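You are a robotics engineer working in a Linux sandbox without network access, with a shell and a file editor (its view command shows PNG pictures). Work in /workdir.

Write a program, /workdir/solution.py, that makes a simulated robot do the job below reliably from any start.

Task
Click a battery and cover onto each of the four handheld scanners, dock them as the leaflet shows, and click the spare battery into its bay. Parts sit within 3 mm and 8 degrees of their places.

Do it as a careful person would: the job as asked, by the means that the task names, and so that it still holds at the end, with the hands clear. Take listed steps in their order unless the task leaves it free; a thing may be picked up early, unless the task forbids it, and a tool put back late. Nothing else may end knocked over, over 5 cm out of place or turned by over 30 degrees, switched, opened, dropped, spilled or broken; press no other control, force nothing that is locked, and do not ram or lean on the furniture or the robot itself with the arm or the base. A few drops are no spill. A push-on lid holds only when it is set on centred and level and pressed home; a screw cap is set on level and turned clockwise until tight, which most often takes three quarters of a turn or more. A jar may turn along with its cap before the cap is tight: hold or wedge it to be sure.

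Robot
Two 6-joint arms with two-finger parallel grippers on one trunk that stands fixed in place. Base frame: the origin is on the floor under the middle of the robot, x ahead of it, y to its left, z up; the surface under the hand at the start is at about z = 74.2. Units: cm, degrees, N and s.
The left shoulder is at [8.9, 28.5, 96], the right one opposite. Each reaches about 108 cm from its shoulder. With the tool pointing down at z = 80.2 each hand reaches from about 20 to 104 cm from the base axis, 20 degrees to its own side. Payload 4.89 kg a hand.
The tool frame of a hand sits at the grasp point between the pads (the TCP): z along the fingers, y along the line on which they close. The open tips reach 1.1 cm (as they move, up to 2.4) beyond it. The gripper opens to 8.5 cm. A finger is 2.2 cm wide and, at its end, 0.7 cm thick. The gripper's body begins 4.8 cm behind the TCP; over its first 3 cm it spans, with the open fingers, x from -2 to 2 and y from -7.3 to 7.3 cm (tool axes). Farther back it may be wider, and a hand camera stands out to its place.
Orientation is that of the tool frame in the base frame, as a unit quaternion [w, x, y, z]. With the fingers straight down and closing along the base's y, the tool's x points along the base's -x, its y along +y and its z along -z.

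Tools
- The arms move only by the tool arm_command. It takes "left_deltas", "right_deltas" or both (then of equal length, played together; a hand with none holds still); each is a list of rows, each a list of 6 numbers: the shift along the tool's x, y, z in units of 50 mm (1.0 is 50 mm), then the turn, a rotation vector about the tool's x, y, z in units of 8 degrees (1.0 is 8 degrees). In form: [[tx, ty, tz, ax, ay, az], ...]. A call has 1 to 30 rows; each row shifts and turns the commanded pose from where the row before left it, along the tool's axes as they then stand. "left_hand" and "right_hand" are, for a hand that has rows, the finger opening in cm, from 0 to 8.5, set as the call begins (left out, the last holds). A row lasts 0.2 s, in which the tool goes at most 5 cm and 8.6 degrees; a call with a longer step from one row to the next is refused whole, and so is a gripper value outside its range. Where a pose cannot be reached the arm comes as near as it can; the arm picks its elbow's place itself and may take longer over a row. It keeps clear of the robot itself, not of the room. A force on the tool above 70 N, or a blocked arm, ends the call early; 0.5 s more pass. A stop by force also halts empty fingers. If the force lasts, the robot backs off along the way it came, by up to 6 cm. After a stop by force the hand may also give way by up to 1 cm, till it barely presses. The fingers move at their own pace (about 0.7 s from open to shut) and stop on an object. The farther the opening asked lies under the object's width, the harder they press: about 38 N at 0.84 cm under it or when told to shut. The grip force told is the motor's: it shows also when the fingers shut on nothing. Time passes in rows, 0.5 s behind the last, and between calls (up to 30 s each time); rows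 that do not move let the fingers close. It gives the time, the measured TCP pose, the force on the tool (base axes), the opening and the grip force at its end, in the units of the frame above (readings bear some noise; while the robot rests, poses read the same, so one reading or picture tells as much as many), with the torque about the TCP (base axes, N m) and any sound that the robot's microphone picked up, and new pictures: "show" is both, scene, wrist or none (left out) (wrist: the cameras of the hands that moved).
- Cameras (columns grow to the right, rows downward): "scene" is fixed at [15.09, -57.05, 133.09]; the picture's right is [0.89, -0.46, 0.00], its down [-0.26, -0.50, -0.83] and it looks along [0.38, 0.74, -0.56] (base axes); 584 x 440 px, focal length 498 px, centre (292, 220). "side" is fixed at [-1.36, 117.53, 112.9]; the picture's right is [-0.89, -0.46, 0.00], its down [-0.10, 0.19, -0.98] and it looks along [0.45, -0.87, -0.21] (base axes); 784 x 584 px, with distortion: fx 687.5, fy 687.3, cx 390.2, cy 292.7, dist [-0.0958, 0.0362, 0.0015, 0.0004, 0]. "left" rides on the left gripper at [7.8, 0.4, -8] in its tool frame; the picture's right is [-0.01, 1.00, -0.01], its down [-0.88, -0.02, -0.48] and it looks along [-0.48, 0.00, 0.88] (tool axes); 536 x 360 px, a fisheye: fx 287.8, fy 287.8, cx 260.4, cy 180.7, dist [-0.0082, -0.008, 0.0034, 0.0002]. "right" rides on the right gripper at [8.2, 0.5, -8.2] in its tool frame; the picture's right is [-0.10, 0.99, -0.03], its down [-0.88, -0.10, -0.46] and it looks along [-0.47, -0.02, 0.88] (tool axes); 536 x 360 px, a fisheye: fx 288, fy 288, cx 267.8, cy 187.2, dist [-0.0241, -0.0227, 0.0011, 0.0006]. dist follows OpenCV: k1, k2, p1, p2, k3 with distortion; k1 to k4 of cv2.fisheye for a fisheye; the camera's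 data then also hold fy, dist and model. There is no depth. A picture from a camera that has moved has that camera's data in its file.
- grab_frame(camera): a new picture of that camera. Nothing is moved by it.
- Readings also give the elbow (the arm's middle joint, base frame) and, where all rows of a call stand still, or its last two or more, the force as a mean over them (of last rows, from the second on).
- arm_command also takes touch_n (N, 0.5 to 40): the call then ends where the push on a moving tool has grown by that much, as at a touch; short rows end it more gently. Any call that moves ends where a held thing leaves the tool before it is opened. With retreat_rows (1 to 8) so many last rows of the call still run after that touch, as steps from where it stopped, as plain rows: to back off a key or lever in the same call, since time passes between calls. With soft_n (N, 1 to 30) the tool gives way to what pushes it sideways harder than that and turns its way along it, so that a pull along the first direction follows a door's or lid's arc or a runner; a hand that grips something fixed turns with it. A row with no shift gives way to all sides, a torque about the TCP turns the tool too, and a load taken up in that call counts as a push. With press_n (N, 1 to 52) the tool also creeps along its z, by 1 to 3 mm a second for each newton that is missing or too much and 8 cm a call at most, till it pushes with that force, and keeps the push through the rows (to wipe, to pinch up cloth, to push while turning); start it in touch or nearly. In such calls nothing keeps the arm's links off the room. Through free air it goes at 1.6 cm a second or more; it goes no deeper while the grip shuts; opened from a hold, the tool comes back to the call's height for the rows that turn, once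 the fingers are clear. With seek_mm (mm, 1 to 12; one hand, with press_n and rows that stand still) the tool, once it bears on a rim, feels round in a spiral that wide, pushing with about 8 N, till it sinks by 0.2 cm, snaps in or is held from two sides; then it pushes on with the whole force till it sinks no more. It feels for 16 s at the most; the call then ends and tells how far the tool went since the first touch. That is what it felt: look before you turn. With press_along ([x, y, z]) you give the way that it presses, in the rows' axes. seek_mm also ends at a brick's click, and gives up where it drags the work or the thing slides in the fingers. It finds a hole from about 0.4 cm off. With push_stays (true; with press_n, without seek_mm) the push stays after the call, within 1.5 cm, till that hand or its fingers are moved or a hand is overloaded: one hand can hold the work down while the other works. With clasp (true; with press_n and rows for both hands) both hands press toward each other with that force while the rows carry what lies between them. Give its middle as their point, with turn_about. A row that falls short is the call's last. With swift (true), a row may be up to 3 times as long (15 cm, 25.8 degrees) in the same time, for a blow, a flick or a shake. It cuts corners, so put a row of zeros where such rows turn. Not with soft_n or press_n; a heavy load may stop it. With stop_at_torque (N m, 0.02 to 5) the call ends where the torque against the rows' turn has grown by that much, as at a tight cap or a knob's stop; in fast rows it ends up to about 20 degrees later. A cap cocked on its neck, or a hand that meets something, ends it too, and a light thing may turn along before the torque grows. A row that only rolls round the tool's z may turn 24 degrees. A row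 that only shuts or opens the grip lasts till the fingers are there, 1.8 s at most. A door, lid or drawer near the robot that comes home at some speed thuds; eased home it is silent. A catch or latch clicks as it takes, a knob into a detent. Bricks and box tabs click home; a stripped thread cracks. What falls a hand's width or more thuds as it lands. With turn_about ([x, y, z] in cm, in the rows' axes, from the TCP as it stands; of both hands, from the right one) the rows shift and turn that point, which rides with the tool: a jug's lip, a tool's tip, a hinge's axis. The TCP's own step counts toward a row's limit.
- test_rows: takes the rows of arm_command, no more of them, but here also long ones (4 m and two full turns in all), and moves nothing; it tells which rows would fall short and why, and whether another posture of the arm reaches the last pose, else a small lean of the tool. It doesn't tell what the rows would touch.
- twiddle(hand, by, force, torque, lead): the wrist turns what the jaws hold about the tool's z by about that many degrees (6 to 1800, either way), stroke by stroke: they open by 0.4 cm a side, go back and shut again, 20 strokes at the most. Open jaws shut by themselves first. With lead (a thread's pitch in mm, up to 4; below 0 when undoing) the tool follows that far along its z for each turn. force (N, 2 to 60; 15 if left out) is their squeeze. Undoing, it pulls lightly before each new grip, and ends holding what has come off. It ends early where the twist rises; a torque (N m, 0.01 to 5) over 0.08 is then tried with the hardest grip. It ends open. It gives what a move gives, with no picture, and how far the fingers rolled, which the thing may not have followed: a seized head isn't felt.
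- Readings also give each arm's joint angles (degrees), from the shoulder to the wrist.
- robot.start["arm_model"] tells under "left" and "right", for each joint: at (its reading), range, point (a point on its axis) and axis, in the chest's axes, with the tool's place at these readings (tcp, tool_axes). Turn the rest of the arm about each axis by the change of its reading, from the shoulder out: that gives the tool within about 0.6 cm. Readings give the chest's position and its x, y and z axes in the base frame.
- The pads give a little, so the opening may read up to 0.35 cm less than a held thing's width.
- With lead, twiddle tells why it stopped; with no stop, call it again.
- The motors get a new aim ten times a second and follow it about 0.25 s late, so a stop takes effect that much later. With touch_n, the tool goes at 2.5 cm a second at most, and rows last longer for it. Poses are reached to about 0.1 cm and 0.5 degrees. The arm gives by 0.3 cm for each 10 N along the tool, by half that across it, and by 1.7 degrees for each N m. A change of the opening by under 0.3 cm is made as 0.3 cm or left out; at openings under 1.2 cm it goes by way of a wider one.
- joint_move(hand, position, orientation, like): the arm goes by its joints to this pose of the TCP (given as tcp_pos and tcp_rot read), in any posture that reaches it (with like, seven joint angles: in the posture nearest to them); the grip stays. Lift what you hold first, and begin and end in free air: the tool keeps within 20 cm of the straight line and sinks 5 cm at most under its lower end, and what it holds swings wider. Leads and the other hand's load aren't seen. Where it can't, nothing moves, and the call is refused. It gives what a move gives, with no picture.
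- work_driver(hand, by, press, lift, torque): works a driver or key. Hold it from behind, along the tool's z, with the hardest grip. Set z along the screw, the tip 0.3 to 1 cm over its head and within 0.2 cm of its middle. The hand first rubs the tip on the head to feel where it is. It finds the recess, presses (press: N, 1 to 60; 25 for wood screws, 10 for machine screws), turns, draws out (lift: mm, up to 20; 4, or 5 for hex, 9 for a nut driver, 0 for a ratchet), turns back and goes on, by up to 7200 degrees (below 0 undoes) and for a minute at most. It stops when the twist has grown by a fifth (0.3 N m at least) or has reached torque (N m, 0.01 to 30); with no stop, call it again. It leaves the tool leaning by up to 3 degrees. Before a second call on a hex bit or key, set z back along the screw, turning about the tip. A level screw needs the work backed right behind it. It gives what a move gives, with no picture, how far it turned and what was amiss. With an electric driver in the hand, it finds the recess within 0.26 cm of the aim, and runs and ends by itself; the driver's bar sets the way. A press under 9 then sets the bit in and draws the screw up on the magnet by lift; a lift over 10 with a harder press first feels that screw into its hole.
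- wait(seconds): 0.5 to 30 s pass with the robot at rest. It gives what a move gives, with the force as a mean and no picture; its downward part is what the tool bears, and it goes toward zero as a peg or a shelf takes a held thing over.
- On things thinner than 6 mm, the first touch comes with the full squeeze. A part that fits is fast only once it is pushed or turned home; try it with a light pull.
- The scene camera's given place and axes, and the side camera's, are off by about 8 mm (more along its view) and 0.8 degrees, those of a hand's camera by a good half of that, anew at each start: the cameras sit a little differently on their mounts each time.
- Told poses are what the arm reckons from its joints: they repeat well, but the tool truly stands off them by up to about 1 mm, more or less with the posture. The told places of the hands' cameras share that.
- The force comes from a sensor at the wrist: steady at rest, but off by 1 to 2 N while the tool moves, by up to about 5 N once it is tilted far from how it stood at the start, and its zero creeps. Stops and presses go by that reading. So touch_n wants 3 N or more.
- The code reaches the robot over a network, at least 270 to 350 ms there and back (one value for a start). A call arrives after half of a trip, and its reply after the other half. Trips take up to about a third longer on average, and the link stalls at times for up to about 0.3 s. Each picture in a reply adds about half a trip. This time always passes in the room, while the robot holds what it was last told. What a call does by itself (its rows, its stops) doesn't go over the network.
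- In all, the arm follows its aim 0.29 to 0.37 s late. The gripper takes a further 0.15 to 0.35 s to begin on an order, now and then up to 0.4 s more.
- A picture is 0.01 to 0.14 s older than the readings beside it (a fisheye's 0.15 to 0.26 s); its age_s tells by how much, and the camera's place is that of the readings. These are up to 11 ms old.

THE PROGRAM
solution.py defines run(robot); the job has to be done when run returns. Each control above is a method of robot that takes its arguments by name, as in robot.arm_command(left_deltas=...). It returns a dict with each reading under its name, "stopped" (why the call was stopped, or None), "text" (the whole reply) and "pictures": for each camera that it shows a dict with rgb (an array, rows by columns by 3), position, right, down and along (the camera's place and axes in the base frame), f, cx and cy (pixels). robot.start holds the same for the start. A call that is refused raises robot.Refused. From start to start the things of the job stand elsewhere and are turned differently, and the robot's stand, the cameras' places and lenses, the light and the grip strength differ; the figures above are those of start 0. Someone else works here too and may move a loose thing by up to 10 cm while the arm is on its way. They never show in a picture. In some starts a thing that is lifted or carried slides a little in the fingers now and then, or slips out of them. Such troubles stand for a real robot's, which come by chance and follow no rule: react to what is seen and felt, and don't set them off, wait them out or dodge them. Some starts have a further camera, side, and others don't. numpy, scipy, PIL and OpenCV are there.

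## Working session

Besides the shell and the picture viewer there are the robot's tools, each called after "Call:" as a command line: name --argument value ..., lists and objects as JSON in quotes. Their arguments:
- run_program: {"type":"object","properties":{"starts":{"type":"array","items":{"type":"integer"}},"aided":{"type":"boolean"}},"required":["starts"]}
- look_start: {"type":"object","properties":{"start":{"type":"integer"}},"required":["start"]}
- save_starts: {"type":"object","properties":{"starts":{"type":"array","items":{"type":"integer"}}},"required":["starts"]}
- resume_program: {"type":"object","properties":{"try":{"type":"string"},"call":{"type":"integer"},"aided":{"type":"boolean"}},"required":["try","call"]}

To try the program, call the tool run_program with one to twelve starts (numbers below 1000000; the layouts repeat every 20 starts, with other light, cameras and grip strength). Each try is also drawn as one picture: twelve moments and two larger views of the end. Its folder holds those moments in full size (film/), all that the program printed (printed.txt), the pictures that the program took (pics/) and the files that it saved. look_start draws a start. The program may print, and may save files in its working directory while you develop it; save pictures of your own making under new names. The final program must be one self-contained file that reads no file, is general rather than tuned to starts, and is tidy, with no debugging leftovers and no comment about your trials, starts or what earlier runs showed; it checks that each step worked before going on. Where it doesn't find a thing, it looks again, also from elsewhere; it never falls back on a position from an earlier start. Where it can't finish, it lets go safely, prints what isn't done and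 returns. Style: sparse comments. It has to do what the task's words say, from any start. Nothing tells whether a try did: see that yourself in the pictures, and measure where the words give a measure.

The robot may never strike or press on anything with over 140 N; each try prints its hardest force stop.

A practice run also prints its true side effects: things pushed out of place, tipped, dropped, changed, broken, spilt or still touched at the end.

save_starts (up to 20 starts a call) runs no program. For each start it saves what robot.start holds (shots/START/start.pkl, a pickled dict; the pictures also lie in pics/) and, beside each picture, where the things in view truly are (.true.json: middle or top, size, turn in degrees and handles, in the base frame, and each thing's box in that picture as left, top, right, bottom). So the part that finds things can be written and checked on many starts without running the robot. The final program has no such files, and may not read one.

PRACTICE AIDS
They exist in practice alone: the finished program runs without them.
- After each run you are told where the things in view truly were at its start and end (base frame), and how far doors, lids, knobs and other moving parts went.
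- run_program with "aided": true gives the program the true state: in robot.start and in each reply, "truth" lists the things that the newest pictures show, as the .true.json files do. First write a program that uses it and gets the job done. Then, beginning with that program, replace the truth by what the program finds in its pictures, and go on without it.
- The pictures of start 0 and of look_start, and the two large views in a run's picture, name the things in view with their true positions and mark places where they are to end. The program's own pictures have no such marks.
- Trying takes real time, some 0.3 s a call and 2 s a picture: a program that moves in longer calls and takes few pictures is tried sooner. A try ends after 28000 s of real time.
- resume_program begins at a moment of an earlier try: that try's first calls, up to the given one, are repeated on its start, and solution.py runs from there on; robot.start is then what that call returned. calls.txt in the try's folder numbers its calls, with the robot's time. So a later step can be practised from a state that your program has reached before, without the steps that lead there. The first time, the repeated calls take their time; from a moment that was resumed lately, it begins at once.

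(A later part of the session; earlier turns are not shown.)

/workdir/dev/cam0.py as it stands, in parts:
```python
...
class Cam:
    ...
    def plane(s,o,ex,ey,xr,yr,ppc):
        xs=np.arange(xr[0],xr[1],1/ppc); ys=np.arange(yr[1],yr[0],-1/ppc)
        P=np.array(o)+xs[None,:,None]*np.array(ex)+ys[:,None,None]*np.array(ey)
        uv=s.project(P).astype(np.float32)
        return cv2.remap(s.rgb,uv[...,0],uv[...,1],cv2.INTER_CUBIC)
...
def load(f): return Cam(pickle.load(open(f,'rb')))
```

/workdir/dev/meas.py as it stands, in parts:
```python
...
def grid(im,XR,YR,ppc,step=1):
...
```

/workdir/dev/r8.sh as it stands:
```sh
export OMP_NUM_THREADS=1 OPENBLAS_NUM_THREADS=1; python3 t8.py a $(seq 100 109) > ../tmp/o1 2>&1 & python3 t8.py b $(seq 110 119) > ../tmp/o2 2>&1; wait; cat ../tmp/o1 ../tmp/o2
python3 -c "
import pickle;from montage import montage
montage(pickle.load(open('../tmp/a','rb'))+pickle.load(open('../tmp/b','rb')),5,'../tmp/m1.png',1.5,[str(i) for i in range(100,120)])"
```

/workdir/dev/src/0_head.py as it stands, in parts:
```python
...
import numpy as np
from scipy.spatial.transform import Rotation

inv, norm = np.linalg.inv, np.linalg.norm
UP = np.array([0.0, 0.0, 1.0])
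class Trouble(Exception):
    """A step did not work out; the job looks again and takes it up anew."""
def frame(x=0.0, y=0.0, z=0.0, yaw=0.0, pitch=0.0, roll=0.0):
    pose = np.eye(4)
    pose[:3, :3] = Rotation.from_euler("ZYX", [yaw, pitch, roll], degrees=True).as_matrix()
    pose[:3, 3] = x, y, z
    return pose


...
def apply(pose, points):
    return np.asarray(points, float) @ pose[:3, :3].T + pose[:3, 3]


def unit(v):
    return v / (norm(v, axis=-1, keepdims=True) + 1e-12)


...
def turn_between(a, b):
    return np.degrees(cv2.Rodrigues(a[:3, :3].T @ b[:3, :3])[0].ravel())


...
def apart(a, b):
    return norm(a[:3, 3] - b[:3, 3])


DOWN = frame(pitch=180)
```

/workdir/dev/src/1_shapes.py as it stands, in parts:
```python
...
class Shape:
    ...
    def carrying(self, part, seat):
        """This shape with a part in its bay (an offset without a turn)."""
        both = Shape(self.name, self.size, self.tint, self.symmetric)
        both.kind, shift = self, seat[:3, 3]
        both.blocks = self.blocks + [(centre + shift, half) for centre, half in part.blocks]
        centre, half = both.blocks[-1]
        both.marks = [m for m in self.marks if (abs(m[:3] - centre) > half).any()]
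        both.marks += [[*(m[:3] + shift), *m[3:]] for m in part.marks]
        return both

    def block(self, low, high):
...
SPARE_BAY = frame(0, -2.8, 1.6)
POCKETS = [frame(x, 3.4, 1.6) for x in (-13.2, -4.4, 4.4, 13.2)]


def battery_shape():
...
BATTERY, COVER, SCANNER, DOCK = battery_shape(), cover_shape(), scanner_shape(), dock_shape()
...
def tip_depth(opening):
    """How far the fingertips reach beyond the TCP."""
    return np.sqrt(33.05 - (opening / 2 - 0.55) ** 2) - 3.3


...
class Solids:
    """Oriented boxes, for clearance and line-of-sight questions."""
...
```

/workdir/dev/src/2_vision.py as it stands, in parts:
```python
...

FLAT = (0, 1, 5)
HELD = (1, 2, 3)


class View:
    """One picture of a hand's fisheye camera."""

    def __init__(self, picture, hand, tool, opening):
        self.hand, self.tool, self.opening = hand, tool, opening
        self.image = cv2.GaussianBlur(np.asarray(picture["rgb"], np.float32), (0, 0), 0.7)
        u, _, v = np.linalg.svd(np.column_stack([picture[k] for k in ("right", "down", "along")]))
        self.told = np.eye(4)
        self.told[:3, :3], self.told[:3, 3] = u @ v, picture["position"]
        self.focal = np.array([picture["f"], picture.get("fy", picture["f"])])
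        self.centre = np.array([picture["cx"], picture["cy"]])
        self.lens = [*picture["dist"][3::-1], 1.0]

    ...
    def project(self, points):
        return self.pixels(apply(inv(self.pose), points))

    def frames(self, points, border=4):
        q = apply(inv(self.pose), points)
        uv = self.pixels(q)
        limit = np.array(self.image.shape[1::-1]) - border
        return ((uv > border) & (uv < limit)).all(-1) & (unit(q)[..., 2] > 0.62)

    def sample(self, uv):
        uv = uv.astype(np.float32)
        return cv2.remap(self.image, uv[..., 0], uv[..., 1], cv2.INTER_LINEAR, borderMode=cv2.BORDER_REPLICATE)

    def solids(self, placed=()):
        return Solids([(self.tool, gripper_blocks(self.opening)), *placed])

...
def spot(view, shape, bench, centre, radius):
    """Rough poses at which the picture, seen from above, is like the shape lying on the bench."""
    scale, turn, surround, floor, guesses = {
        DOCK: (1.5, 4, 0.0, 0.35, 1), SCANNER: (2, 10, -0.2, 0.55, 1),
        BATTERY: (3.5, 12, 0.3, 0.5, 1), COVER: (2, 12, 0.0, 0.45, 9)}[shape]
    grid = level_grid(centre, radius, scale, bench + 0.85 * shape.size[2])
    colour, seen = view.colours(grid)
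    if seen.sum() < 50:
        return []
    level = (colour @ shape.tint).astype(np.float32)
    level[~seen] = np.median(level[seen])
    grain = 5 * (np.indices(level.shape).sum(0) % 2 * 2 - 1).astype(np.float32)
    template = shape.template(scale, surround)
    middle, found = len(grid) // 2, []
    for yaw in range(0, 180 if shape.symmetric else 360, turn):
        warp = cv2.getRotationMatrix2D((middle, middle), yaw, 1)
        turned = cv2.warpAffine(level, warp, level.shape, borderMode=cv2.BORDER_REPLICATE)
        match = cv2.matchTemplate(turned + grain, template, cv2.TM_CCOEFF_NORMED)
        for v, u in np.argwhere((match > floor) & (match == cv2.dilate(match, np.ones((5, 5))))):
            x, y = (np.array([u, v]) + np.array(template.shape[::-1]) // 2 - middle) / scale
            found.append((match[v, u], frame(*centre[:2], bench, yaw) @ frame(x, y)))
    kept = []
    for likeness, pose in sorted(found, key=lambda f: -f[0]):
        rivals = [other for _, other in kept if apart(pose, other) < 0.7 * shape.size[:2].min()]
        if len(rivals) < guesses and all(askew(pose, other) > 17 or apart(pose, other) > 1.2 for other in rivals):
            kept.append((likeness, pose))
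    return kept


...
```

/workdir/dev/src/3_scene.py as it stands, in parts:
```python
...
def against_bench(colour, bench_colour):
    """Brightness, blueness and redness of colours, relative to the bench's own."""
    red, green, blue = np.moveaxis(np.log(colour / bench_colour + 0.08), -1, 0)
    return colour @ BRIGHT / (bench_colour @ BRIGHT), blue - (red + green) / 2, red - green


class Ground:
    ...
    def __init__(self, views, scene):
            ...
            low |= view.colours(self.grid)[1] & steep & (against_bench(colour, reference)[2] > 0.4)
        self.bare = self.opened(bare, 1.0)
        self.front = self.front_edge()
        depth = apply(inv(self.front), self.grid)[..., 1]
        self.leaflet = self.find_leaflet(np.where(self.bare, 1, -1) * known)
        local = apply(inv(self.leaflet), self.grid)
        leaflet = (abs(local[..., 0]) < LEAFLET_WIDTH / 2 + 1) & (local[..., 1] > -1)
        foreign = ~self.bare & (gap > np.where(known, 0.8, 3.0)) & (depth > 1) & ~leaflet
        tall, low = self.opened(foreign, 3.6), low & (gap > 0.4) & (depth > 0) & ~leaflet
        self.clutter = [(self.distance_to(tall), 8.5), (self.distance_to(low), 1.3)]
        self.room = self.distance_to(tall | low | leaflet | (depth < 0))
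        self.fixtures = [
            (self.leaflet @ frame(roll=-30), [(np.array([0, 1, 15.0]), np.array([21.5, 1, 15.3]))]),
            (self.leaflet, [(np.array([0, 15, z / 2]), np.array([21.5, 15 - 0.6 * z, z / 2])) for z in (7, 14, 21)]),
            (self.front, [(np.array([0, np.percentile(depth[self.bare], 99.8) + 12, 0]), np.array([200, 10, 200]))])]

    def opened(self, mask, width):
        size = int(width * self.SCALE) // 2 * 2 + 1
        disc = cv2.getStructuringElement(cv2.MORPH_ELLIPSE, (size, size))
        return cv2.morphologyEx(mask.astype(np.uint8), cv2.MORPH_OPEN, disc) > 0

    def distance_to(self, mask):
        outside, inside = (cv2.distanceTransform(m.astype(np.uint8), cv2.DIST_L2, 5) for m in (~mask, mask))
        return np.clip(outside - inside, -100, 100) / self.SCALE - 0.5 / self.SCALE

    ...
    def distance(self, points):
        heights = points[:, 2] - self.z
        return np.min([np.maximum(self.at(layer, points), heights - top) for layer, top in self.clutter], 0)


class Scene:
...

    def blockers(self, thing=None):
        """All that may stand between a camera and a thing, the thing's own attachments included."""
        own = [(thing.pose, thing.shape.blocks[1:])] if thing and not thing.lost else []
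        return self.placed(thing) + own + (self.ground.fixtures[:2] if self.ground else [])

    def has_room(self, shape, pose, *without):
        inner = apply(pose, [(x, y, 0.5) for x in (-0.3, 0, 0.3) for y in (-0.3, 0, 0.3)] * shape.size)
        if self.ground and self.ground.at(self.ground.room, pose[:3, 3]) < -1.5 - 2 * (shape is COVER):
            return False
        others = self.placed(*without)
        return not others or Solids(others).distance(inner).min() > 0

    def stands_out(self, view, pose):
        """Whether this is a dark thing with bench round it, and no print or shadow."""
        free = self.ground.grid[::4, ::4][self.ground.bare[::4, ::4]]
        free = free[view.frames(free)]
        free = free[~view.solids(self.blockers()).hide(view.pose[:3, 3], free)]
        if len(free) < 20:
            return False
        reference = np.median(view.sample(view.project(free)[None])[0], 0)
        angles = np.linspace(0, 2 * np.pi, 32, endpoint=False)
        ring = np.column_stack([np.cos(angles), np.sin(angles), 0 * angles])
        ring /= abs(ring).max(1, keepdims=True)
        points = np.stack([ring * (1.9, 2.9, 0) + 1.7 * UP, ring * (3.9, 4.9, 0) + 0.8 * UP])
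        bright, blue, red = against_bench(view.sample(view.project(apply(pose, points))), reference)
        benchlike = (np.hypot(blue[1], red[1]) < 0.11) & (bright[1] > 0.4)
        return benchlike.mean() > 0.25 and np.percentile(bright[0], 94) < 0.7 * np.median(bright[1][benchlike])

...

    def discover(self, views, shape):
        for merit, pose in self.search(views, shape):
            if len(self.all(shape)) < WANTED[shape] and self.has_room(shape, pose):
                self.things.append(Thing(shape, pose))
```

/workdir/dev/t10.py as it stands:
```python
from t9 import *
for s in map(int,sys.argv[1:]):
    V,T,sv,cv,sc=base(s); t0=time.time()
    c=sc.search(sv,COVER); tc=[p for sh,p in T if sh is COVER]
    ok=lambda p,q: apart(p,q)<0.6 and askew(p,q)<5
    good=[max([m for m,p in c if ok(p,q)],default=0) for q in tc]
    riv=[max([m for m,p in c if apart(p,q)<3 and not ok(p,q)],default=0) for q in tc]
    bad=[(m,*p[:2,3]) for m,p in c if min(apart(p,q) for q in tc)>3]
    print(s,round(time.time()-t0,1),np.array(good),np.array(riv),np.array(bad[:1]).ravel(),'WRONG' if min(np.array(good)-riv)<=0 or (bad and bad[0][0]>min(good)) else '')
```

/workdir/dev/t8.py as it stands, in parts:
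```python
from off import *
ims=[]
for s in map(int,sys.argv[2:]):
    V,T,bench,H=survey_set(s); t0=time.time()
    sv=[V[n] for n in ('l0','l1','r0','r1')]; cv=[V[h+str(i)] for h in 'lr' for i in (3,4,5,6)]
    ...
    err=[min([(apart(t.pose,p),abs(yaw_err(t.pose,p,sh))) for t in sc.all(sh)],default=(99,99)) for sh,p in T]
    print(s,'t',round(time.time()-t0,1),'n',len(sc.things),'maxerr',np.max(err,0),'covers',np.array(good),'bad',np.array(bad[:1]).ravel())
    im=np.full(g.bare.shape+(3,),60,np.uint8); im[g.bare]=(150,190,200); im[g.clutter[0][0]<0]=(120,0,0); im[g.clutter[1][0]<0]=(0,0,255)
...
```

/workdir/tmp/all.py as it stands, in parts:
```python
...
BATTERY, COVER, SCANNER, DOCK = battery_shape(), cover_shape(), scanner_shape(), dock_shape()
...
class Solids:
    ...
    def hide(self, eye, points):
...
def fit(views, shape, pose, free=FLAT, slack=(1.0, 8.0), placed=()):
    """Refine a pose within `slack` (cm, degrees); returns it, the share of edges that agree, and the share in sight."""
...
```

```bash
cd /workdir/dev; python3 - <<'EOF'
p='src/3_scene.py'; s=open(p).read()
a=s.index("    def stands_out"); b=s.index("    def discover")
s=s[:a]+'''    def darkness(self, view, pose):
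        """How fully this is a dark thing with bench round it (0 to 1), and no print, tape or shadow."""
        free = self.ground.grid[::4, ::4][self.ground.bare[::4, ::4]]
        free = free[view.frames(free)]
        free = free[~view.solids(self.blockers()).hide(view.pose[:3, 3], free)]
        if len(free) < 20:
            return 0.0
        reference = np.median(view.sample(view.project(free)[None])[0], 0)
        angles = np.linspace(0, 2 * np.pi, 48, endpoint=False)
        ring = np.column_stack([np.cos(angles), np.sin(angles), 0 * angles])
        ring /= abs(ring).max(1, keepdims=True)
        points = np.stack([ring * (2.1, 3.1, 0) + 1.7 * UP, ring * (3.9, 4.9, 0) + 0.8 * UP])
        bright, blue, red = against_bench(view.sample(view.project(apply(pose, points))), reference)
        benchlike = (np.hypot(blue[1], red[1]) < 0.11) & (bright[1] > 0.4)
        if benchlike.mean() < 0.25:
            return 0.0
        around = np.median(bright[1][benchlike])
        return np.mean(bright[0] < min(0.7 * around, (around + np.median(bright[0])) / 2)) ** 3

    def search(self, views, shape, centre=None, radius=48, thing=None):
        """Poses, best first, at which the views show a shape where no other thing is known to be."""
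        found = []
        for view in views:
            middle = view.pose[:2, 3] if centre is None else centre
            for likeness, rough in spot(view, shape.kind, self.bench, middle, radius):
                if not self.has_room(shape, rough, thing):
                    continue
                for yaw in (0,) if shape.symmetric else (0, 180):
                    turned = rough @ frame(yaw=yaw)
                    placed = self.blockers(thing, shape, turned)
                    pose, support, shown = fit([view], shape, turned, placed=placed)
                    if support < 0.5 or shown < 0.55:
                        continue
                    if shape is COVER:
                        pose, support, _ = fit(views, shape, pose, slack=(0.3, 2), placed=placed)
                        support *= self.darkness(view, pose)
                    if support > 0.4:
                        found.append((support * (likeness * shown) ** 0.5, pose))
        return sorted(found, key=lambda f: -f[0])

'''+s[b:]
s=s.replace('''    def blockers(self, thing=None):
        """All that may stand between a camera and a thing, the thing's own attachments included."""
        own = [(thing.pose, thing.shape.blocks[1:])] if thing and not thing.lost else []
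''','''    def blockers(self, thing=None, shape=None, pose=None):
        """All that may stand between a camera and a thing of this shape and pose, its own attachments included."""
        own = [(pose, shape.blocks[1:])] if shape else []
''')
open(p,'w').write(s)
EOF
export OMP_NUM_THREADS=1 OPENBLAS_NUM_THREADS=1; python3 t10.py $(seq 100 109) > ../tmp/o1 2>&1 & python3 t10.py $(seq 110 119) > ../tmp/o2 2>&1; wait; cat ../tmp/o1 ../tmp/o2
```

```text
100 3.2 [0.63 0.94 0.65 0.7 ] [0.34 0.   0.   0.4 ] [] 
101 3.4 [0.69 0.94 0.95 0.95] [0 0 0 0] [  0.39  75.37 -46.55] 
102 3.7 [0.94 0.94 0.92 0.79] [0 0 0 0] [] 
103 3.5 [0.96 0.68 0.7  0.9 ] [0.   0.34 0.   0.  ] [] 
104 4.2 [0.9  0.96 0.55 0.81] [0.27 0.   0.36 0.  ] [  0.33  44.23 -53.1 ] 
105 3.4 [0.94 0.93 0.95 0.55] [0.   0.   0.   0.47] [  0.38  52.89 -62.45] 
106 2.8 [0.9  0.63 0.64 0.64] [0 0 0 0] [] 
107 2.6 [0.91 0.94 0.73 0.86] [0 0 0 0] [  0.39  79.98 -37.1 ] 
108 3.1 [0.52 0.45 0.89 0.88] [0.41 0.37 0.   0.  ] [  0.37  71.04 -22.48] 
109 3.1 [0.52 0.5  0.58 0.94] [0.   0.   0.3  0.32] [] 
110 2.4 [0.72 0.56 0.9  0.97] [0.   0.35 0.   0.  ] [] 
111 4.1 [0.62 0.95 0.59 0.74] [0.55 0.   0.47 0.  ] [] 
112 3.1 [0.49 0.46 0.96 0.89] [0 0 0 0] [  0.31  95.87 -31.64] 
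113 4.1 [0.41 0.95 0.96 0.7 ] [0 0 0 0] [  0.41  57.01 -20.69] 
114 3.3 [0.65 0.89 0.55 0.57] [0 0 0 0] [] 
115 4.0 [0.92 0.94 0.94 0.46] [0.  0.  0.  0.4] [  0.36  60.67 -20.77] 
116 3.5 [0.72 0.95 0.92 0.91] [0.57 0.   0.   0.44] [  0.34  84.33 -54.78] 
117 3.1 [0.93 0.92 0.9  0.63] [0.   0.   0.32 0.  ] [  0.4   93.79 -30.12] 
118 3.2 [0.91 0.62 0.94 0.55] [0.   0.   0.   0.55] [  0.33  82.68 -25.25] WRONG
119 3.3 [0.97 0.85 0.91 0.73] [0.   0.   0.38 0.  ] [] 
```

```bash
cd /workdir/dev; python3 - <<'EOF'
p='src/3_scene.py'; s=open(p).read()
s=s.replace('''        tall, low = self.opened(foreign, 3.6), low & (gap > 0.4) & (depth > 0) & ~leaflet
''','''        tall = self.opened(foreign, 7.5)
        low = self.opened(foreign, 3.6) | low & (gap > 0.4) & (depth > 0) & ~leaflet
''')
s=s.replace("self.room = self.distance_to(tall | low | leaflet | (depth < 0))","self.room = self.distance_to(tall | low | leaflet | (depth < 0))")
open(p,'w').write(s)
EOF
sed -i 's/^from off import \*/from t9 import */; s/    V,T,bench,H=survey_set(s); t0=time.time()/    V,T,sv,cv,sc=base(s); t0=time.time()/; /sv=\[V\[n\]/d; /sc=Scene()/d; /for shape in (DOCK/d; /calibrate(sv/d; /^    sc.ground=Ground(sv,sc)/d; /c=sc.search(sv,COVER)/d; /good=\[max/d' t8.py; sed -i "s/,'covers',np.array(good),'bad',np.array(bad\[:1\]).ravel())/)/" t8.py; bash r8.sh
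```

```text
100 t 3.2 n 14 maxerr [0.17 0.57]
101 t 3.3 n 14 maxerr [0.21 0.56]
102 t 3.7 n 14 maxerr [0.18 0.62]
103 t 3.4 n 14 maxerr [0.19 0.56]
104 t 4.1 n 14 maxerr [0.14 0.73]
105 t 3.7 n 14 maxerr [0.24 0.54]
106 t 3.0 n 14 maxerr [0.22 0.47]
107 t 2.8 n 14 maxerr [0.11 0.58]
108 t 3.4 n 14 maxerr [0.18 0.83]
109 t 3.3 n 14 maxerr [0.19 0.67]
110 t 2.5 n 14 maxerr [0.14 0.5 ]
111 t 4.0 n 14 maxerr [0.24 0.65]
112 t 3.2 n 14 maxerr [0.15 0.61]
113 t 4.0 n 14 maxerr [0.17 0.67]
114 t 3.3 n 14 maxerr [0.17 0.53]
115 t 4.2 n 14 maxerr [0.24 1.38]
116 t 3.8 n 14 maxerr [0.2  0.45]
117 t 3.4 n 14 maxerr [0.22 0.8 ]
118 t 3.6 n 14 maxerr [ 1.3  88.94]
119 t 3.6 n 14 maxerr [0.15 0.46]
```

View /workdir/tmp/m1.png

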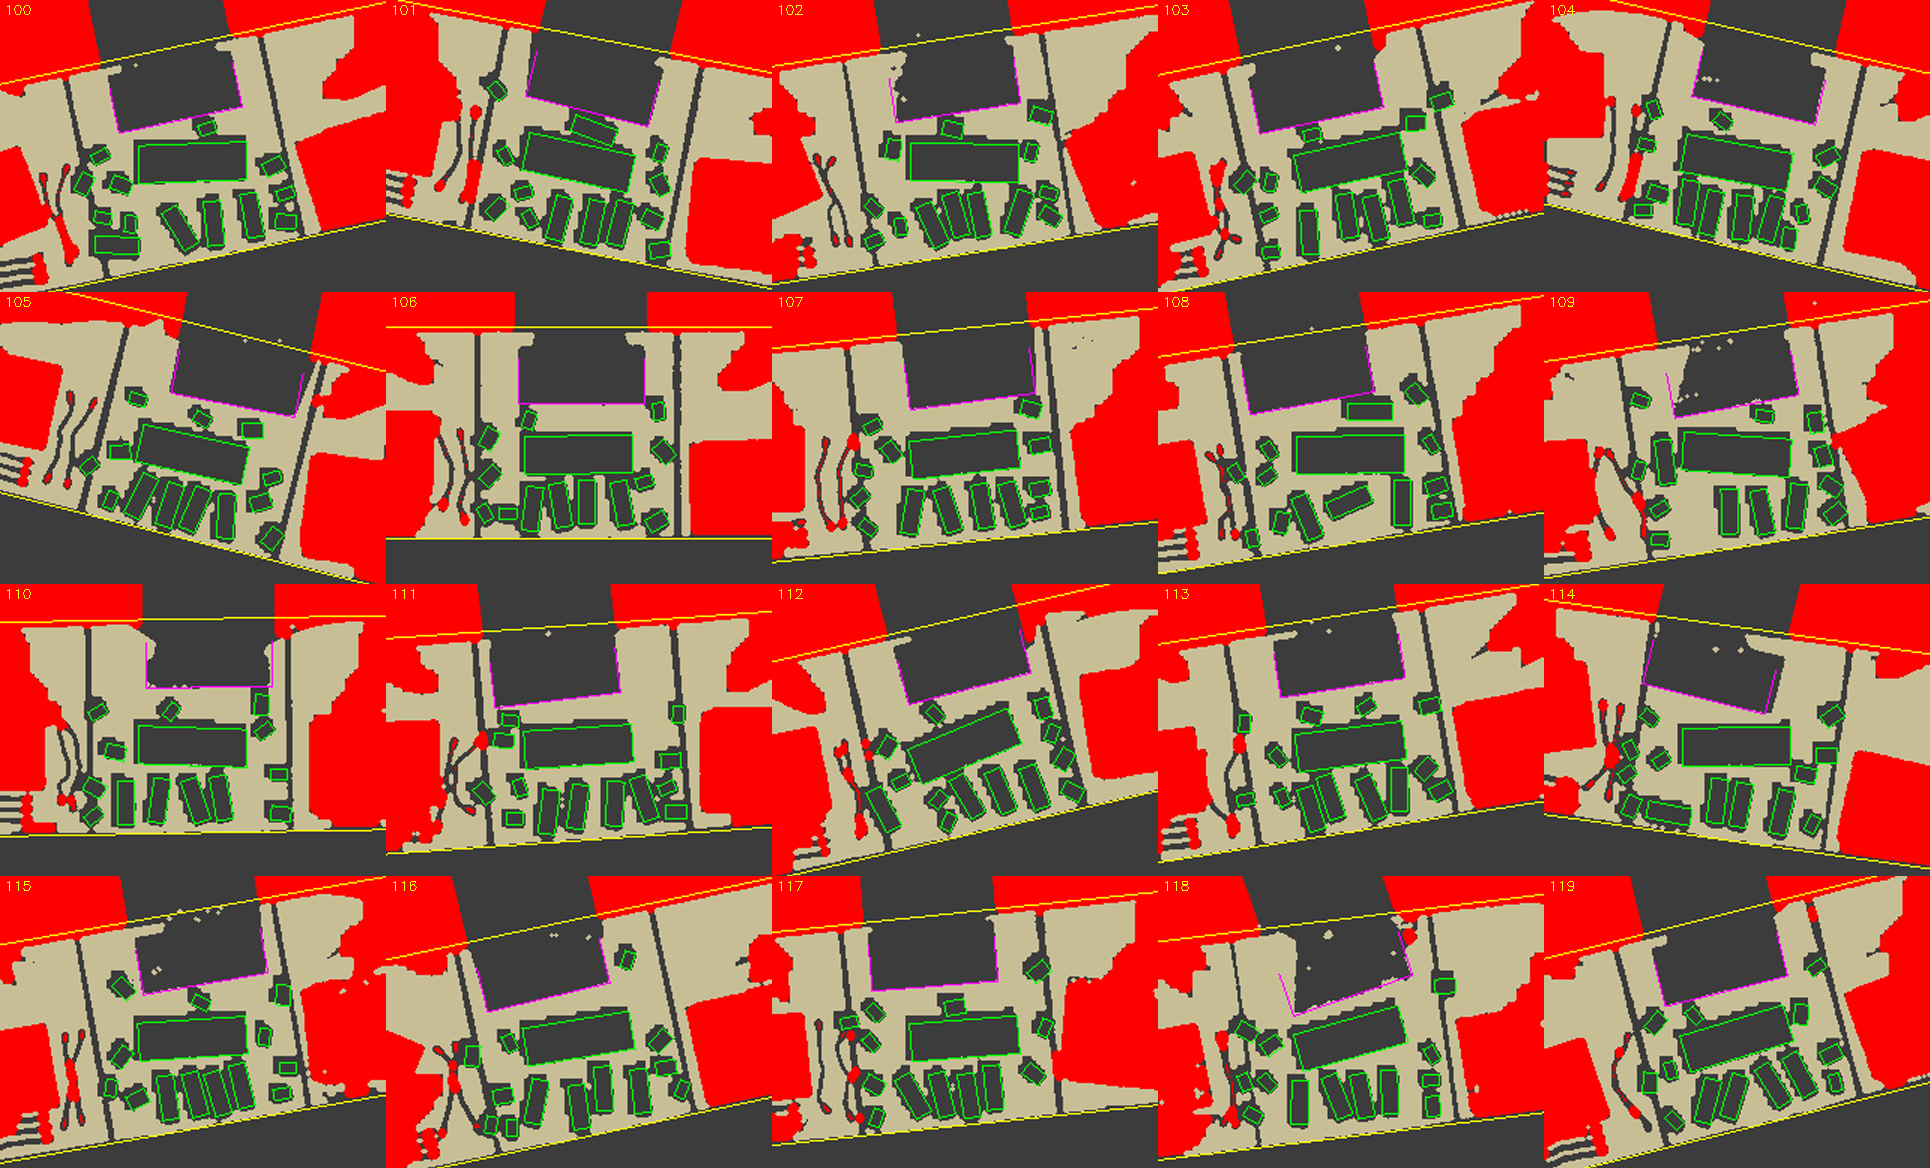

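```bash
cd /workdir; ls runs; for d in runs/00[4-8]_start11; do echo == $d; cut -c1-260 $d/printed.txt | grep -i -E "stop|snap|touch" | head -8; done; python3 - <<'EOF'
import pickle
s=pickle.load(open('/workdir/shots/0/start.pkl','rb'))
print({k:(v if k not in('pictures','arm_model','text','truth') else '...') for k,v in s.items()})
print({k:v for k,v in s['pictures']['left'].items() if k!='rgb'})
print(s['arm_model']['left'])
EOF
ls dev
```

```text
002_start0
003_start9
004_start11
005_start11
007_start11
008_start100
008_start101
009_start100
009_start101
009_start102
009_start103
009_start104
009_start105
009_start106
009_start107
009_start108
009_start109
010_start110
010_start111
010_start112
010_start113
010_start114
010_start115
010_start116
010_start117
010_start118
010_start119
== runs/004_start11
== runs/005_start11
stopped stopped in row 6 (left hand): the force on the tool changed by as much as was asked; the commanded pose now lies on the row's line, as far along as the tool got
touch | clock: 37.9 ; left_tcp_pos: [48.07, 23.89, 79.47] ; left_tcp_rot: [0.001, 0.062, 0.998, 0.001] ; left_wrist_force: [0.0, -0.3, 1.1] ; left_torque: [0.04, -0.02, 0.01] ; left_opening: 3.6 ; left_grip_force: 73.6 ; stopped in row 6 (left hand): the force
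open | clock: 52.1 ; left_tcp_pos: [48.19, 24.0, 79.34] ; left_tcp_rot: [0.003, 0.062, 0.998, 0.002] ; left_wrist_force: [0.1, 0.4, 0.1] ; left_mean force: [0.2, 0.28, 0.36] ; left_torque: [-0.05, 0.02, 0.02] ; left_opening: 5.16 ; left_grip_force: 0.1 | stopp
stopped stopped in row 11 (left hand): the force on the tool changed by as much as was asked; the commanded pose now lies on the row's line, as far along as the tool got
touch | clock: 92.0 ; left_tcp_pos: [48.09, 23.88, 79.43] ; left_tcp_rot: [0.0, 0.06, 0.998, -0.001] ; left_wrist_force: [0.3, 0.4, -0.7] ; left_torque: [-0.05, 0.05, 0.0] ; left_opening: 4.76 ; left_grip_force: 74.0 ; stopped in row 11 (left hand): the force 
== runs/007_start11
stopped stopped in row 16 (right hand): the force on the tool changed by as much as was asked; the commanded pose now lies on the row's line, as far along as the tool got
touch | clock: 193.7 ; right_tcp_pos: [73.27, 1.11, 89.96] ; right_tcp_rot: [0.001, -0.031, 1.0, -0.001] ; right_wrist_force: [0.3, 0.7, 0.0] ; right_torque: [-0.08, 0.01, 0.01] ; right_opening: 5.6 ; right_grip_force: 74.2 ; right_joint angles: [23.0, 47.0, 0
{'stopped': None, 'text': '...', 'clock': 0.0, 'left_tcp_pos': [59.21, 39.62, 106.05], 'left_tcp_rot': [0.0, 0.0, 1.0, 0.0], 'left_wrist_force': [0.0, 0.0, 0.0], 'left_torque': [0.0, 0.0, 0.0], 'left_opening': 8.51, 'left_grip_force': 0.1, 'left_joint angles': [-12.0, 4.3, 0.0, 97.6, 102.0, 90.0, -12.0], 'left_elbow': [9.3, 42.0, 138.4], 'right_tcp_pos': [62.83, -10.63, 104.88], 'right_tcp_rot': [0.0, 0.0, 1.0, 0.0], 'right_wrist_force': [0.0, 0.0, 0.0], 'right_torque': [0.0, 0.0, 0.0], 'right_opening': 8.51, 'right_grip_force': 0.0, 'right_joint angles': [17.0, 20.5, 0.0, 79.3, 99.9, 90.0, 17.0], 'right_elbow': [19.97, -36.98, 135.79], 'chest position':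 [-0.01, 0.0, 96.02], 'chest axes': [[1.0, 0.0, 0.0], [0.0, 1.0, 0.0], [0.0, 0.0, 1.0]], 'pictures': '...', 'arm_model': '...'}
{'position': array([ 51.46,  40.08, 113.91]), 'right': array([0.0126, 0.9999, 0.0078]), 'down': array([ 0.8773, -0.0147,  0.4797]), 'along': array([ 4.798e-01,  8.000e-04, -8.774e-01]), 'f': 287.8, 'cx': 260.4, 'cy': 180.7, 'fy': 287.8, 'dist': array([-0.0082, -0.008 ,  0.0034,  0.0002]), 'model': 'fisheye', 'age_s': 0.247}
{'at': [-12.02, 4.35, 0.0, 97.62, 101.99, 90.0, -12.0], 'range': [[-170.0, 170.0], [-95.0, 112.0], [0.0, 0.0], [2.0, 164.0], [-66.0, 273.0], [-170.0, 170.0], [-175.0, 175.0]], 'point': [[6.0, 42.0, 0.0], [8.87, 28.5, 0.0], [8.87, 28.5, 0.0], [9.3, 41.99, 42.38], [46.81, 49.97, 34.25], [49.45, 37.55, 34.25], [59.23, 39.63, 24.25]], 'axis': [[0.0, 0.0, -1.0], [-0.2083, 0.9781, 0.0], [0.0, 0.0, 0.0], [-0.2083, 0.9781, 0.0], [0.2083, -0.9781, 0.0], [0.9781, 0.2083, 0.0003], [-0.0003, 0.0, 1.0]], 'slides': [False, False, False, False, False, False, False], 'tcp': [59.24, 39.63, 10.05], 'tool_axes': [[-1.0, -0.0003, -0.0003], [-0.0003, 1.0, 0.0], [0.0003, 0.0, -1.0]]}
base.py
calib0.py
cam0.py
collect1.py
ex1.py
ex2.py
ex3.py
ex4.py
layouts.py
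meas.py
meas2.py
montage.py
off.py
r8.sh
src
t1.py
t10.py
t2.py
t3.py
t4.py
t5.py
t6.py
t7.py
t8.py
t9.py
```

```bash
cd /workdir; cut -c1-900 runs/005_start11/printed.txt | sed -E 's/left_(torque|joint angles|elbow|tcp_rot)[^;]*;//g' | head -24; cat runs/007_start11/calls.txt | tail -12 | cut -c1-250; python3 - <<'EOF'
import pickle,glob
import numpy as np
for s in (0,5,17):
    st=pickle.load(open(f'/workdir/shots/{s}/start.pkl','rb')); print(st['chest position'],st['arm_model']['left']['point'][0],st['arm_model']['right']['point'][0], st['chest axes'])
EOF
```

```text
  at [45.22 35.33 82.42] want [45.2  35.3  82.46]
  at [45.21 35.27 77.51] want [45.2  35.3  77.46]
bat0 [('battery', [45.2, 35.3, 75.5], 0.0, 0)]
grip | clock: 17.1 ; left_tcp_pos: [45.21, 35.27, 77.51] ;  left_wrist_force: [0.6, 0.1, 2.3] ; left_mean force: [0.04, -0.22, 1.74] ;  left_opening: 3.6 ; left_grip_force: 72.9 | stopped: None ['stopped', 'text', 'clock', 'truth', 'pictures']
bat1 [('battery', [45.2, 35.3, 75.5], 0.0, 0)]
  at [45.21 35.27 82.46] want [45.2  35.3  82.46]
bat2 [('battery', [45.1, 35.3, 80.4], 0.0, 0)]
  at [47.99 23.91 82.39] want [48.05 23.92 82.46]
bat3 [('scanner', [47.4, 24.0, 75.9], -97.0, 0), ('battery', [48.0, 24.0, 80.4], -97.0, 0)]
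  at [48.09 23.98 80.21] want [48.05 23.92 80.16]
bat4 [('scanner', [47.4, 24.0, 75.9], -97.0, 0), ('battery', [48.1, 24.0, 78.2], -97.0, 0)]
stopped stopped in row 6 (left hand): the force on the tool changed by as much as was asked; the commanded pose now lies on the row's line, as far along as the tool got
touch | clock: 37.9 ; left_tcp_pos: [48.07, 23.89, 79.47] ;  left_wrist_force: [0.0, -0.3, 1.1] ;  left_opening: 3.6 ; left_grip_force: 73.6 ; stopped in row 6 (left hand): the force on the tool changed by as much as was asked; the commanded pose now lies on the row's line, as far along as the tool got | stopped: stopped in row 6 (left hand): the force on the tool changed by as much as was asked; the commanded pose now lies on the row's line, as far along as the tool got ['stopped', 'text', 'clock', 'stopped in row 6 (left hand)', 'truth', 'pictures']
bat5 [('scanner', [47.5, 24.0, 75.9], -97.0, 0), ('battery', [48.0, 23.9, 77.4], -97.0, 0)]
press 10 | clock: 40.3 ; left_tcp_pos: [48.11, 23.91, 79.45] ;  left_wrist_force: [0.1, -1.0, 8.3] ; left_mean force: [-0.58, -0.45, 8.08] ;  left_opening: 3.6 ; left_grip_force: 73.6 | stopped: None ['stopped', 'text', 'clock', 'truth', 'pictures']
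press 20 | clock: 42.2 ; left_tcp_pos: [48.16, 23.93, 79.35] ;  left_wrist_force: [0.1, 0.2, 17.7] ; left_mean force: [-0.98, 0.59, 16.55] ;  left_opening: 3.6 ; left_grip_force: 73.2 ; heard: snap | stopped: None ['stopped', 'text', 'clock', 'heard', 'truth', 'pictures']
press 30 | clock: 44.1 ; left_tcp_pos: [48.16, 23.93, 79.35] ;  left_wrist_force: [-2.5, 1.2, 29.1] ; left_mean force: [-2.31, 1.41, 27.81] ;  left_opening: 3.6 ; left_grip_force: 74.1 | stopped: None ['stopped', 'text', 'clock', 'truth', 'pictures']
press 40 | clock: 46.0 ; left_tcp_pos: [48.16, 23.93, 79.35] ;  left_wrist_force: [-5.0, 2.0, 39.8] ; left_mean force: [-4.48, 1.98, 37.66] ;  left_opening: 3.6 ; left_grip_force: 73.4 | stopped: None ['stopped', 'text', 'clock', 'truth', 'pictures']
press 50 | clock: 48.0 ; left_tcp_pos: [48.17, 23.93, 79.34] ;  left_wrist_force: [-6.8, 2.5, 48.1] ; left_mean force: [-6.7, 2.52, 47.7] ;  left_opening: 3.6 ; left_grip_force: 72.6 | stopped: None ['stopped', 'text', 'clock', 'truth', 'pictures']
bat6 [('scanner', [47.5, 24.0, 75.9], -97.0, 0), ('battery', [48.1, 24.0, 77.3], -97.0, 0)]
rest | clock: 49.7 ; left_tcp_pos: [48.17, 23.93, 79.34] ;  left_wrist_force: [-6.7, 2.4, 48.0] ; left_mean force: [-6.68, 2.46, 48.17] ;  left_opening: 3.6 ; left_grip_force: 73.5 | stopped: None ['stopped', 'text', 'clock', 'truth', 'pictures']
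open | clock: 52.1 ; left_tcp_pos: [48.19, 24.0, 79.34] ;  left_wrist_force: [0.1, 0.4, 0.1] ; left_mean force: [0.2, 0.28, 0.36] ;  left_opening: 5.16 ; left_grip_force: 0.1 | stopped: None ['stopped', 'text', 'clock', 'truth', 'pictures']
  at [48.06 23.96 84.47] want [48.05 23.92 84.46]
bat7 [('scanner', [47.6, 24.1, 75.9], -97.0, 0), ('battery', [48.2, 24.0, 77.3], -97.0, 0)]
152 201.8 s arm_command
153 203.7 s arm_command
154 205.6 s arm_command
155 205.9 s grab_frame
156 208.5 s arm_command
157 208.8 s grab_frame
158 210.2 s arm_command
159 211.5 s wait
160 212.6 s arm_command
161 213.9 s wait
162 214.2 s grab_frame
163 214.6 s grab_frame
[-0.01, 0.0, 96.02] [6.0, 42.0, 0.0] [6.0, -42.0, 0.0] [[1.0, 0.0, 0.0], [0.0, 1.0, 0.0], [0.0, 0.0, 1.0]]
[-0.01, 0.01, 96.02] [6.0, 42.0, 0.0] [6.0, -42.0, 0.0] [[1.0, 0.0, 0.0], [0.0, 1.0, 0.0], [0.0, 0.0, 1.0]]
[0.01, -0.01, 96.01] [6.0, 42.0, 0.0] [6.0, -42.0, 0.0] [[1.0, -0.0004, 0.0], [0.0004, 1.0, 0.0], [0.0, 0.0, 1.0]]
```

```bash
cd /workdir/dev; cat > src/4_arm.py <<'EOF'


# ---------------------------------------------------------------- the arms

FLOOR = 5.2  # a hand that stays this far over the bench clears all that lies on it


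class Grip:
    """A way to hold a thing: the tool's pose in the thing's frame, and the fingers' play before they shut."""

    def __init__(self, tool, width, play, cost=0.0):
        self.tool, self.width, self.play, self.cost = tool, width, play, cost
        self.opening = min(width + play, 8.5)
        self.free = (1, 2, 3) if abs(tool[0, 1]) > 0.7 else (0, 2, 4)
        self.lean = np.degrees(np.arccos(min(abs(tool[2, 2]), 1.0)))
        self.by_end = abs(tool[1, 2]) > 0.8


def top_grips(shape, yaws, shifts):
    grips = []
    for yaw, shift, lean, play in itertools.product(yaws, shifts, (0, 12, -12, 28, -28), (1.8, 0.9)):
        width = shape.size[0 if yaw % 180 else 1]
        tips = frame(0, shift, 0.35 + 1.1 * abs(np.sin(np.radians(lean))), yaw) @ DOWN @ frame(pitch=lean)
        cost = (lean / 10) ** 2 + 0.3 * abs(shift) + 0.7 * (play < 1) + 1.5 * (yaw % 180 == 0)
        grips.append(Grip(tips @ frame(z=-tip_depth(width)), width, play, cost))
    return sorted(grips, key=lambda grip: grip.cost)


GRIPS = {BATTERY: top_grips(BATTERY, (90, -90, 0, 180), (0,)), COVER: top_grips(COVER, (90, -90, 0, 180), (0,)),
         SCANNER: top_grips(SCANNER, (90, -90), (0, -2.2, 1.6))}
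END_GRIPS = [Grip(frame(0, 5.8, 0.93, roll=90) @ frame(yaw=-90, pitch=-lean) @ frame(z=-0.4, yaw=yaw), 5.6, 1.0,
                  abs(lean - 12) / 12 + yaw / 60) for yaw in (0, 180) for lean in (12, 0, 26, -14)]


def outline(opening, shape=None, grip=None):
    """Balls (x, y, z, radius) in the tool frame that make up a gripper, its camera and what it holds."""
    tip, inner = tip_depth(opening), opening / 2
    balls = [(x, s * (inner + t * (0.7 + 0.5 * h)), tip - h, 0) for s, t, h, x in itertools.product(
        (-1, 1), (0, 1), (0, 0.7, 1.5, 2.3, 3.1, 4), (-1.1, -0.4, 0.4, 1.1))]
    span = max(4.4, inner + 1.2)
    balls += [(0, y, z, 2) for y in np.linspace(-span, span, 7) for z in (-6.4, -8.5)]
    balls += [(0, 0, z, 4.2) for z in (-11.5, -15, -18.5)] + [(8.3, 0, -8.5, 2.8), (5, 0, -11, 2)]
    for centre, half in shape.blocks if shape else ():
        points = centre + half * list(itertools.product((-1, 0, 1), np.linspace(-1, 1, 7), (-1, 1)))
        balls += [(*p, 0) for p in apply(inv(grip.tool), points)]
    return np.array(balls)


class Space:
    """What a hand has to keep clear of."""

    def __init__(self, scene, *without, extra=(), balls=None, floor=-1.0):
        self.ground, self.floor, self.balls = scene.ground, scene.bench + floor, balls
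        placed = scene.placed(*without, *(t for t in scene.things if t.held)) + list(extra)
        self.solids = Solids(placed + self.ground.fixtures) if self.ground else None

    def clearance(self, balls):
        """The least clearance of each set of balls."""
        points, radii = balls[..., :3].reshape(-1, 3), balls[..., 3].ravel()
        gap = points[:, 2] - self.floor - 1.5 * (radii > 0)
        if self.ground:
            gap = np.minimum(gap, np.minimum(self.solids.distance(points), self.ground.distance(points)))
        if self.balls is not None:
            gap = np.minimum(gap, (cdist(points, self.balls[:, :3]) - self.balls[:, 3]).min(1))
        return (gap - radii).reshape(balls.shape[:-1]).min(-1)


class Hand:
    """One arm: where it reaches, how it moves, and what it holds."""

    def __init__(self, robot, name):
        self.robot, self.name, self.side = robot, name, 1 if name == "left" else -1
        self.base = np.add(robot.start["chest position"], robot.start["arm_model"][name]["point"][0])
        self.park = frame(42, 55 * self.side, 108) @ DOWN
        self.mount_error = np.zeros(6)
        self.load = self.grip = None
        self.read(robot.start)
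        self.camera = inv(self.pose) @ camera_pose(robot.start["pictures"][name])

    def read(self, reply):
        w, x, y, z = reply[self.name + "_tcp_rot"]
        self.pose = frame(*reply[self.name + "_tcp_pos"])
        self.pose[:3, :3] = Rotation.from_quat([x, y, z, w]).as_matrix()
        self.opening = reply[self.name + "_opening"]
        self.force = np.array(reply[self.name + "_wrist_force"])
        if self.load:
            self.load.pose = self.pose @ inv(self.grip.tool)

    def hold(self, thing, grip):
        self.load, self.grip, thing.held = thing, grip, True
        thing.pose = self.pose @ inv(grip.tool)

    def forget_load(self):
        self.load.held = False
        self.load = self.grip = None

    def wrist(self, position, axis):
        """The wrist's three joints behind a tool, the tool's x at zero roll, and the normal of the arm's plane."""
        last = position - 24.2 * axis
        dx, dy, _ = np.moveaxis(last - self.base, -1, 0)
        azimuth = np.arctan2(dy, dx) + self.side * np.arcsin(np.minimum(13.4 / np.hypot(dx, dy), 1))
        normal = np.stack([np.sin(azimuth), -np.cos(azimuth), 0 * azimuth], -1)
        link = unit(np.cross(normal, axis))
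        return np.stack([last - 10 * link - 12.7 * self.side * normal, last - 10 * link, last], -2), -link, normal

    def roll(self, poses):
        rest = self.wrist(poses[..., :3, 3], poses[..., :3, 2])[1]
        return np.arctan2(-(rest * poses[..., :3, 1]).sum(-1), (rest * poses[..., :3, 0]).sum(-1))

    def leeway(self, poses):
        """How far (about cm) poses lie within the arm's reach; below zero they lie outside."""
        joints, _, normal = self.wrist(poses[..., :3, 3], poses[..., :3, 2])
        stretch = norm(joints[..., 0, :] - self.base, axis=-1)
        aligned = abs((normal * poses[..., :3, 2]).sum(-1))
        turn = np.degrees(abs(self.roll(poses)))
        return np.min([81.3 - stretch, stretch - 24, (174 - turn) / 6, (0.95 - aligned) * 30], 0)

    def balls(self, poses, local):
        """The balls of an outline and of the wrist, at each of the poses."""
        points = np.einsum("pij,nj->pni", poses[:, :3, :3], local[:, :3]) + poses[:, None, :3, 3]
        points = np.concatenate([points, self.wrist(poses[:, :3, 3], poses[:, :3, 2])[0]], 1)
        return np.dstack([points, np.broadcast_to(np.r_[local[:, 3], 6.5, 6.5, 6.5], points.shape[:2])])

    def outline(self, opening=None):
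        return outline(max(self.opening, opening or 0), self.load and self.load.shape, self.grip)

    def line(self, a, b, step):
        """Poses from a (left out) to b, at most `step` cm apart, that keep the last joint within its range."""
        first, last = self.roll(a), self.roll(b)
        turn = np.degrees(abs(last - first) + norm(a[:3, 2] - b[:3, 2]))
        count = int(max(apart(a, b) / step, turn / 7.5)) + 1
        while True:
            t = np.linspace(0, 1, count + 1)[:, None]
            poses = np.tile(np.eye(4), (count + 1, 1, 1))
            position, axis = a[:3, 3] * (1 - t) + b[:3, 3] * t, unit(a[:3, 2] * (1 - t) + b[:3, 2] * t)
            rest, roll = self.wrist(position, axis)[1], first * (1 - t) + last * t
            x = rest * np.cos(roll) + np.cross(axis, rest) * np.sin(roll)
            poses[:, :3] = np.stack([x, np.cross(axis, x), axis, position], -1)
            cosines = ((poses[1:, :3, :3] * poses[:-1, :3, :3]).sum((1, 2)) - 1) / 2
            if cosines.min() > np.cos(np.radians(8.3)) or count > 200:
                return list(poses[1:])
            count += 1 + count // 8

    def raised(self, pose, z):
        pose = frame(z=max(z - pose[2, 3], 0)) @ pose
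        inward = frame(*1.5 * unit((self.base - pose[:3, 3]) * (1, 1, 0)))
        for _ in range(12):
            if self.leeway(pose) < 0.8:
                pose = inward @ pose
        return pose

    def route(self, goal, space, opening=None):
        """The corners of the shortest of a few plain ways to a pose that keeps clear of everything."""
        start, local = self.pose, self.outline(opening)
        heights = space.floor + np.array([12, 20, 29])
        exits = [[]] + [[self.raised(start, z)] for z in heights] + [[start @ frame(z=-10)]]
        entries = [[]] + [[self.raised(goal, z)] for z in heights]
        entries += [[frame(10 * np.cos(a), 10 * np.sin(a), 1) @ goal] for a in np.arange(8) * np.pi / 4]
        home = [frame(48, 25 * self.side, heights[-1] + 2) @ DOWN]
        ways = [[start, *a, *via, *b, goal] for via in ([], home) for a in exits for b in entries]
        ends = space.clearance(self.balls(np.array([start, goal]), local)) - 0.15
        best = (-1.0, None)
        for way in sorted(ways, key=lambda w: sum(apart(a, b) + 2 for a, b in zip(w, w[1:]))):
            poses = np.array([p for a, b in zip(way, way[1:]) for p in self.line(a, b, 2.0)])
            if self.leeway(poses).min() < min(self.leeway(start), 0.0):
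                continue
            gone = norm(poses[:, None, :3, 3] - [start[:3, 3], goal[:3, 3]], axis=-1)
            wanted = np.minimum((ends + 0.1 * gone).min(1), 1.6)
            spare = (space.clearance(self.balls(poses, local)) - wanted).min()
            if spare >= 0:
                return way[1:]
            best = max(best, (spare, way[1:]), key=lambda b: b[0])
        if best[1] is None:
            raise Trouble(f"the {self.name} hand finds no clear way")
        return best[1]

    def send(self, rows, **how):
        """Play rows; tells whether a touch ended them. A blow or the loss of the load is a Trouble."""
        heard = ""
        for k in range(0, len(rows), 30):
            reply = self.robot.arm_command(**{self.name + "_deltas": rows[k:k + 30]}, **how)
            self.read(reply)
            self.heard = heard = heard + str(reply.get("heard", ""))
            if self.load and self.opening < self.grip.width - 0.6:
                thing = self.load
                self.forget_load()
                thing.lost = True
                raise Trouble(f"the {thing.shape.name} slipped out of the {self.name} hand")
            if reply["stopped"]:
                if "touch_n" in how and "as much as was asked" in reply["stopped"]:
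                    return True
                raise Trouble(reply["stopped"])
        return False

    def move(self, *corners, opening=None, step=4.0, touch=None):
        """Go through poses in straight lines, halting briefly at each."""
        if self.leeway(corners[-1]) < min(self.leeway(self.pose), 0.0):
            raise Trouble(f"out of the {self.name} arm's reach")
        poses = [self.pose]
        for corner in corners:
            poses += self.line(poses[-1], corner, step) + [corner]
        rows = [[*map(float, np.r_[(inv(a) @ b)[:3, 3] / 5, turn_between(a, b) / 8])] for a, b in zip(poses, poses[1:])]
        how = {self.name + "_hand": float(opening)} if opening else {}
        return self.send(rows, **how, **({"touch_n": touch} if touch else {}))

    def fingers(self, opening):
        self.send([[0.0] * 6] * 3, **{self.name + "_hand": float(opening)})

    def look(self):
        picture = self.robot.grab_frame(camera=self.name)["pictures"][self.name]
        self.pose = camera_pose(picture) @ inv(self.camera)
        if self.load:
            self.load.pose = self.pose @ inv(self.grip.tool)
        return View(picture, self, self.pose, self.opening)
EOF
python3 - <<'EOF'
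p='src/2_vision.py'; s=open(p).read()
s=s.replace('''FLAT = (0, 1, 5)
HELD = (1, 2, 3)
''','''FLAT = (0, 1, 5)


def camera_pose(picture):
    u, _, v = np.linalg.svd(np.column_stack([picture[k] for k in ("right", "down", "along")]))
    pose = frame(*picture["position"])
    pose[:3, :3] = u @ v
    return pose
''')
s=s.replace('''        u, _, v = np.linalg.svd(np.column_stack([picture[k] for k in ("right", "down", "along")]))
        self.told = np.eye(4)
        self.told[:3, :3], self.told[:3, 3] = u @ v, picture["position"]
''','''        self.told = camera_pose(picture)
''')
s=s.replace("COVER: (2, 12, 0.0, 0.45, 9)}[shape]","COVER: (2, 12, 0.0, 0.45, 9)}[shape.kind]")
open(p,'w').write(s)
p='src/0_head.py'; s=open(p).read()
s=s.replace("from scipy.spatial.transform","from scipy.optimize import linear_sum_assignment\nfrom scipy.spatial.distance import cdist\nfrom scipy.spatial.transform")
open(p,'w').write(s)
p='src/1_shapes.py'; s=open(p).read()
s=s.replace('''        both.marks += [[*(m[:3] + shift), *m[3:]] for m in part.marks]
''','''        both.marks += [[*(m[:3] + shift), *m[3:]] for m in part.marks]
        both.patches = self.patches + [(shift, part.size, 0.0)]
''')
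s=s.replace('''POCKETS = [frame(x, 3.4, 1.6) for x in (-13.2, -4.4, 4.4, 13.2)]
''','''POCKETS = [frame(x, 3.4, 1.6) for x in (-13.2, -4.4, 4.4, 13.2)]
DOCKED = [pocket @ frame(0, -0.93, 7.35, yaw=180, roll=90) for pocket in POCKETS]
''')
open(p,'w').write(s)
p='src/3_scene.py'; s=open(p).read()
s=s.replace("spot(view, shape.kind, self.bench","spot(view, shape, self.bench")
open(p,'w').write(s)
EOF
python3 - <<'EOF'
import sys; sys.path.insert(0,'/workdir/dev')
from off import *
print(END_GRIPS[1].tool, END_GRIPS[0].tool, DOCKED[0]@END_GRIPS[0].tool, GRIPS[SCANNER][0].tool,sep='\n')
EOF
```

```text
[[ 0.    1.    0.    0.  ]
 [-0.    0.   -1.    6.2 ]
 [-1.    0.    0.    0.93]
 [ 0.    0.    0.    1.  ]]
[[ 0.    1.   -0.    0.  ]
 [-0.21  0.   -0.98  6.19]
 [-0.98  0.    0.21  0.85]
 [ 0.    0.    0.    1.  ]]
[[ -0.    -1.     0.   -13.2 ]
 [ -0.98   0.     0.21   3.32]
 [ -0.21   0.    -0.98  15.14]
 [  0.     0.     0.     1.  ]]
[[-0.   -1.    0.   -0.  ]
 [-1.    0.    0.   -0.  ]
 [-0.    0.   -1.    2.34]
 [ 0.    0.    0.    1.  ]]
```

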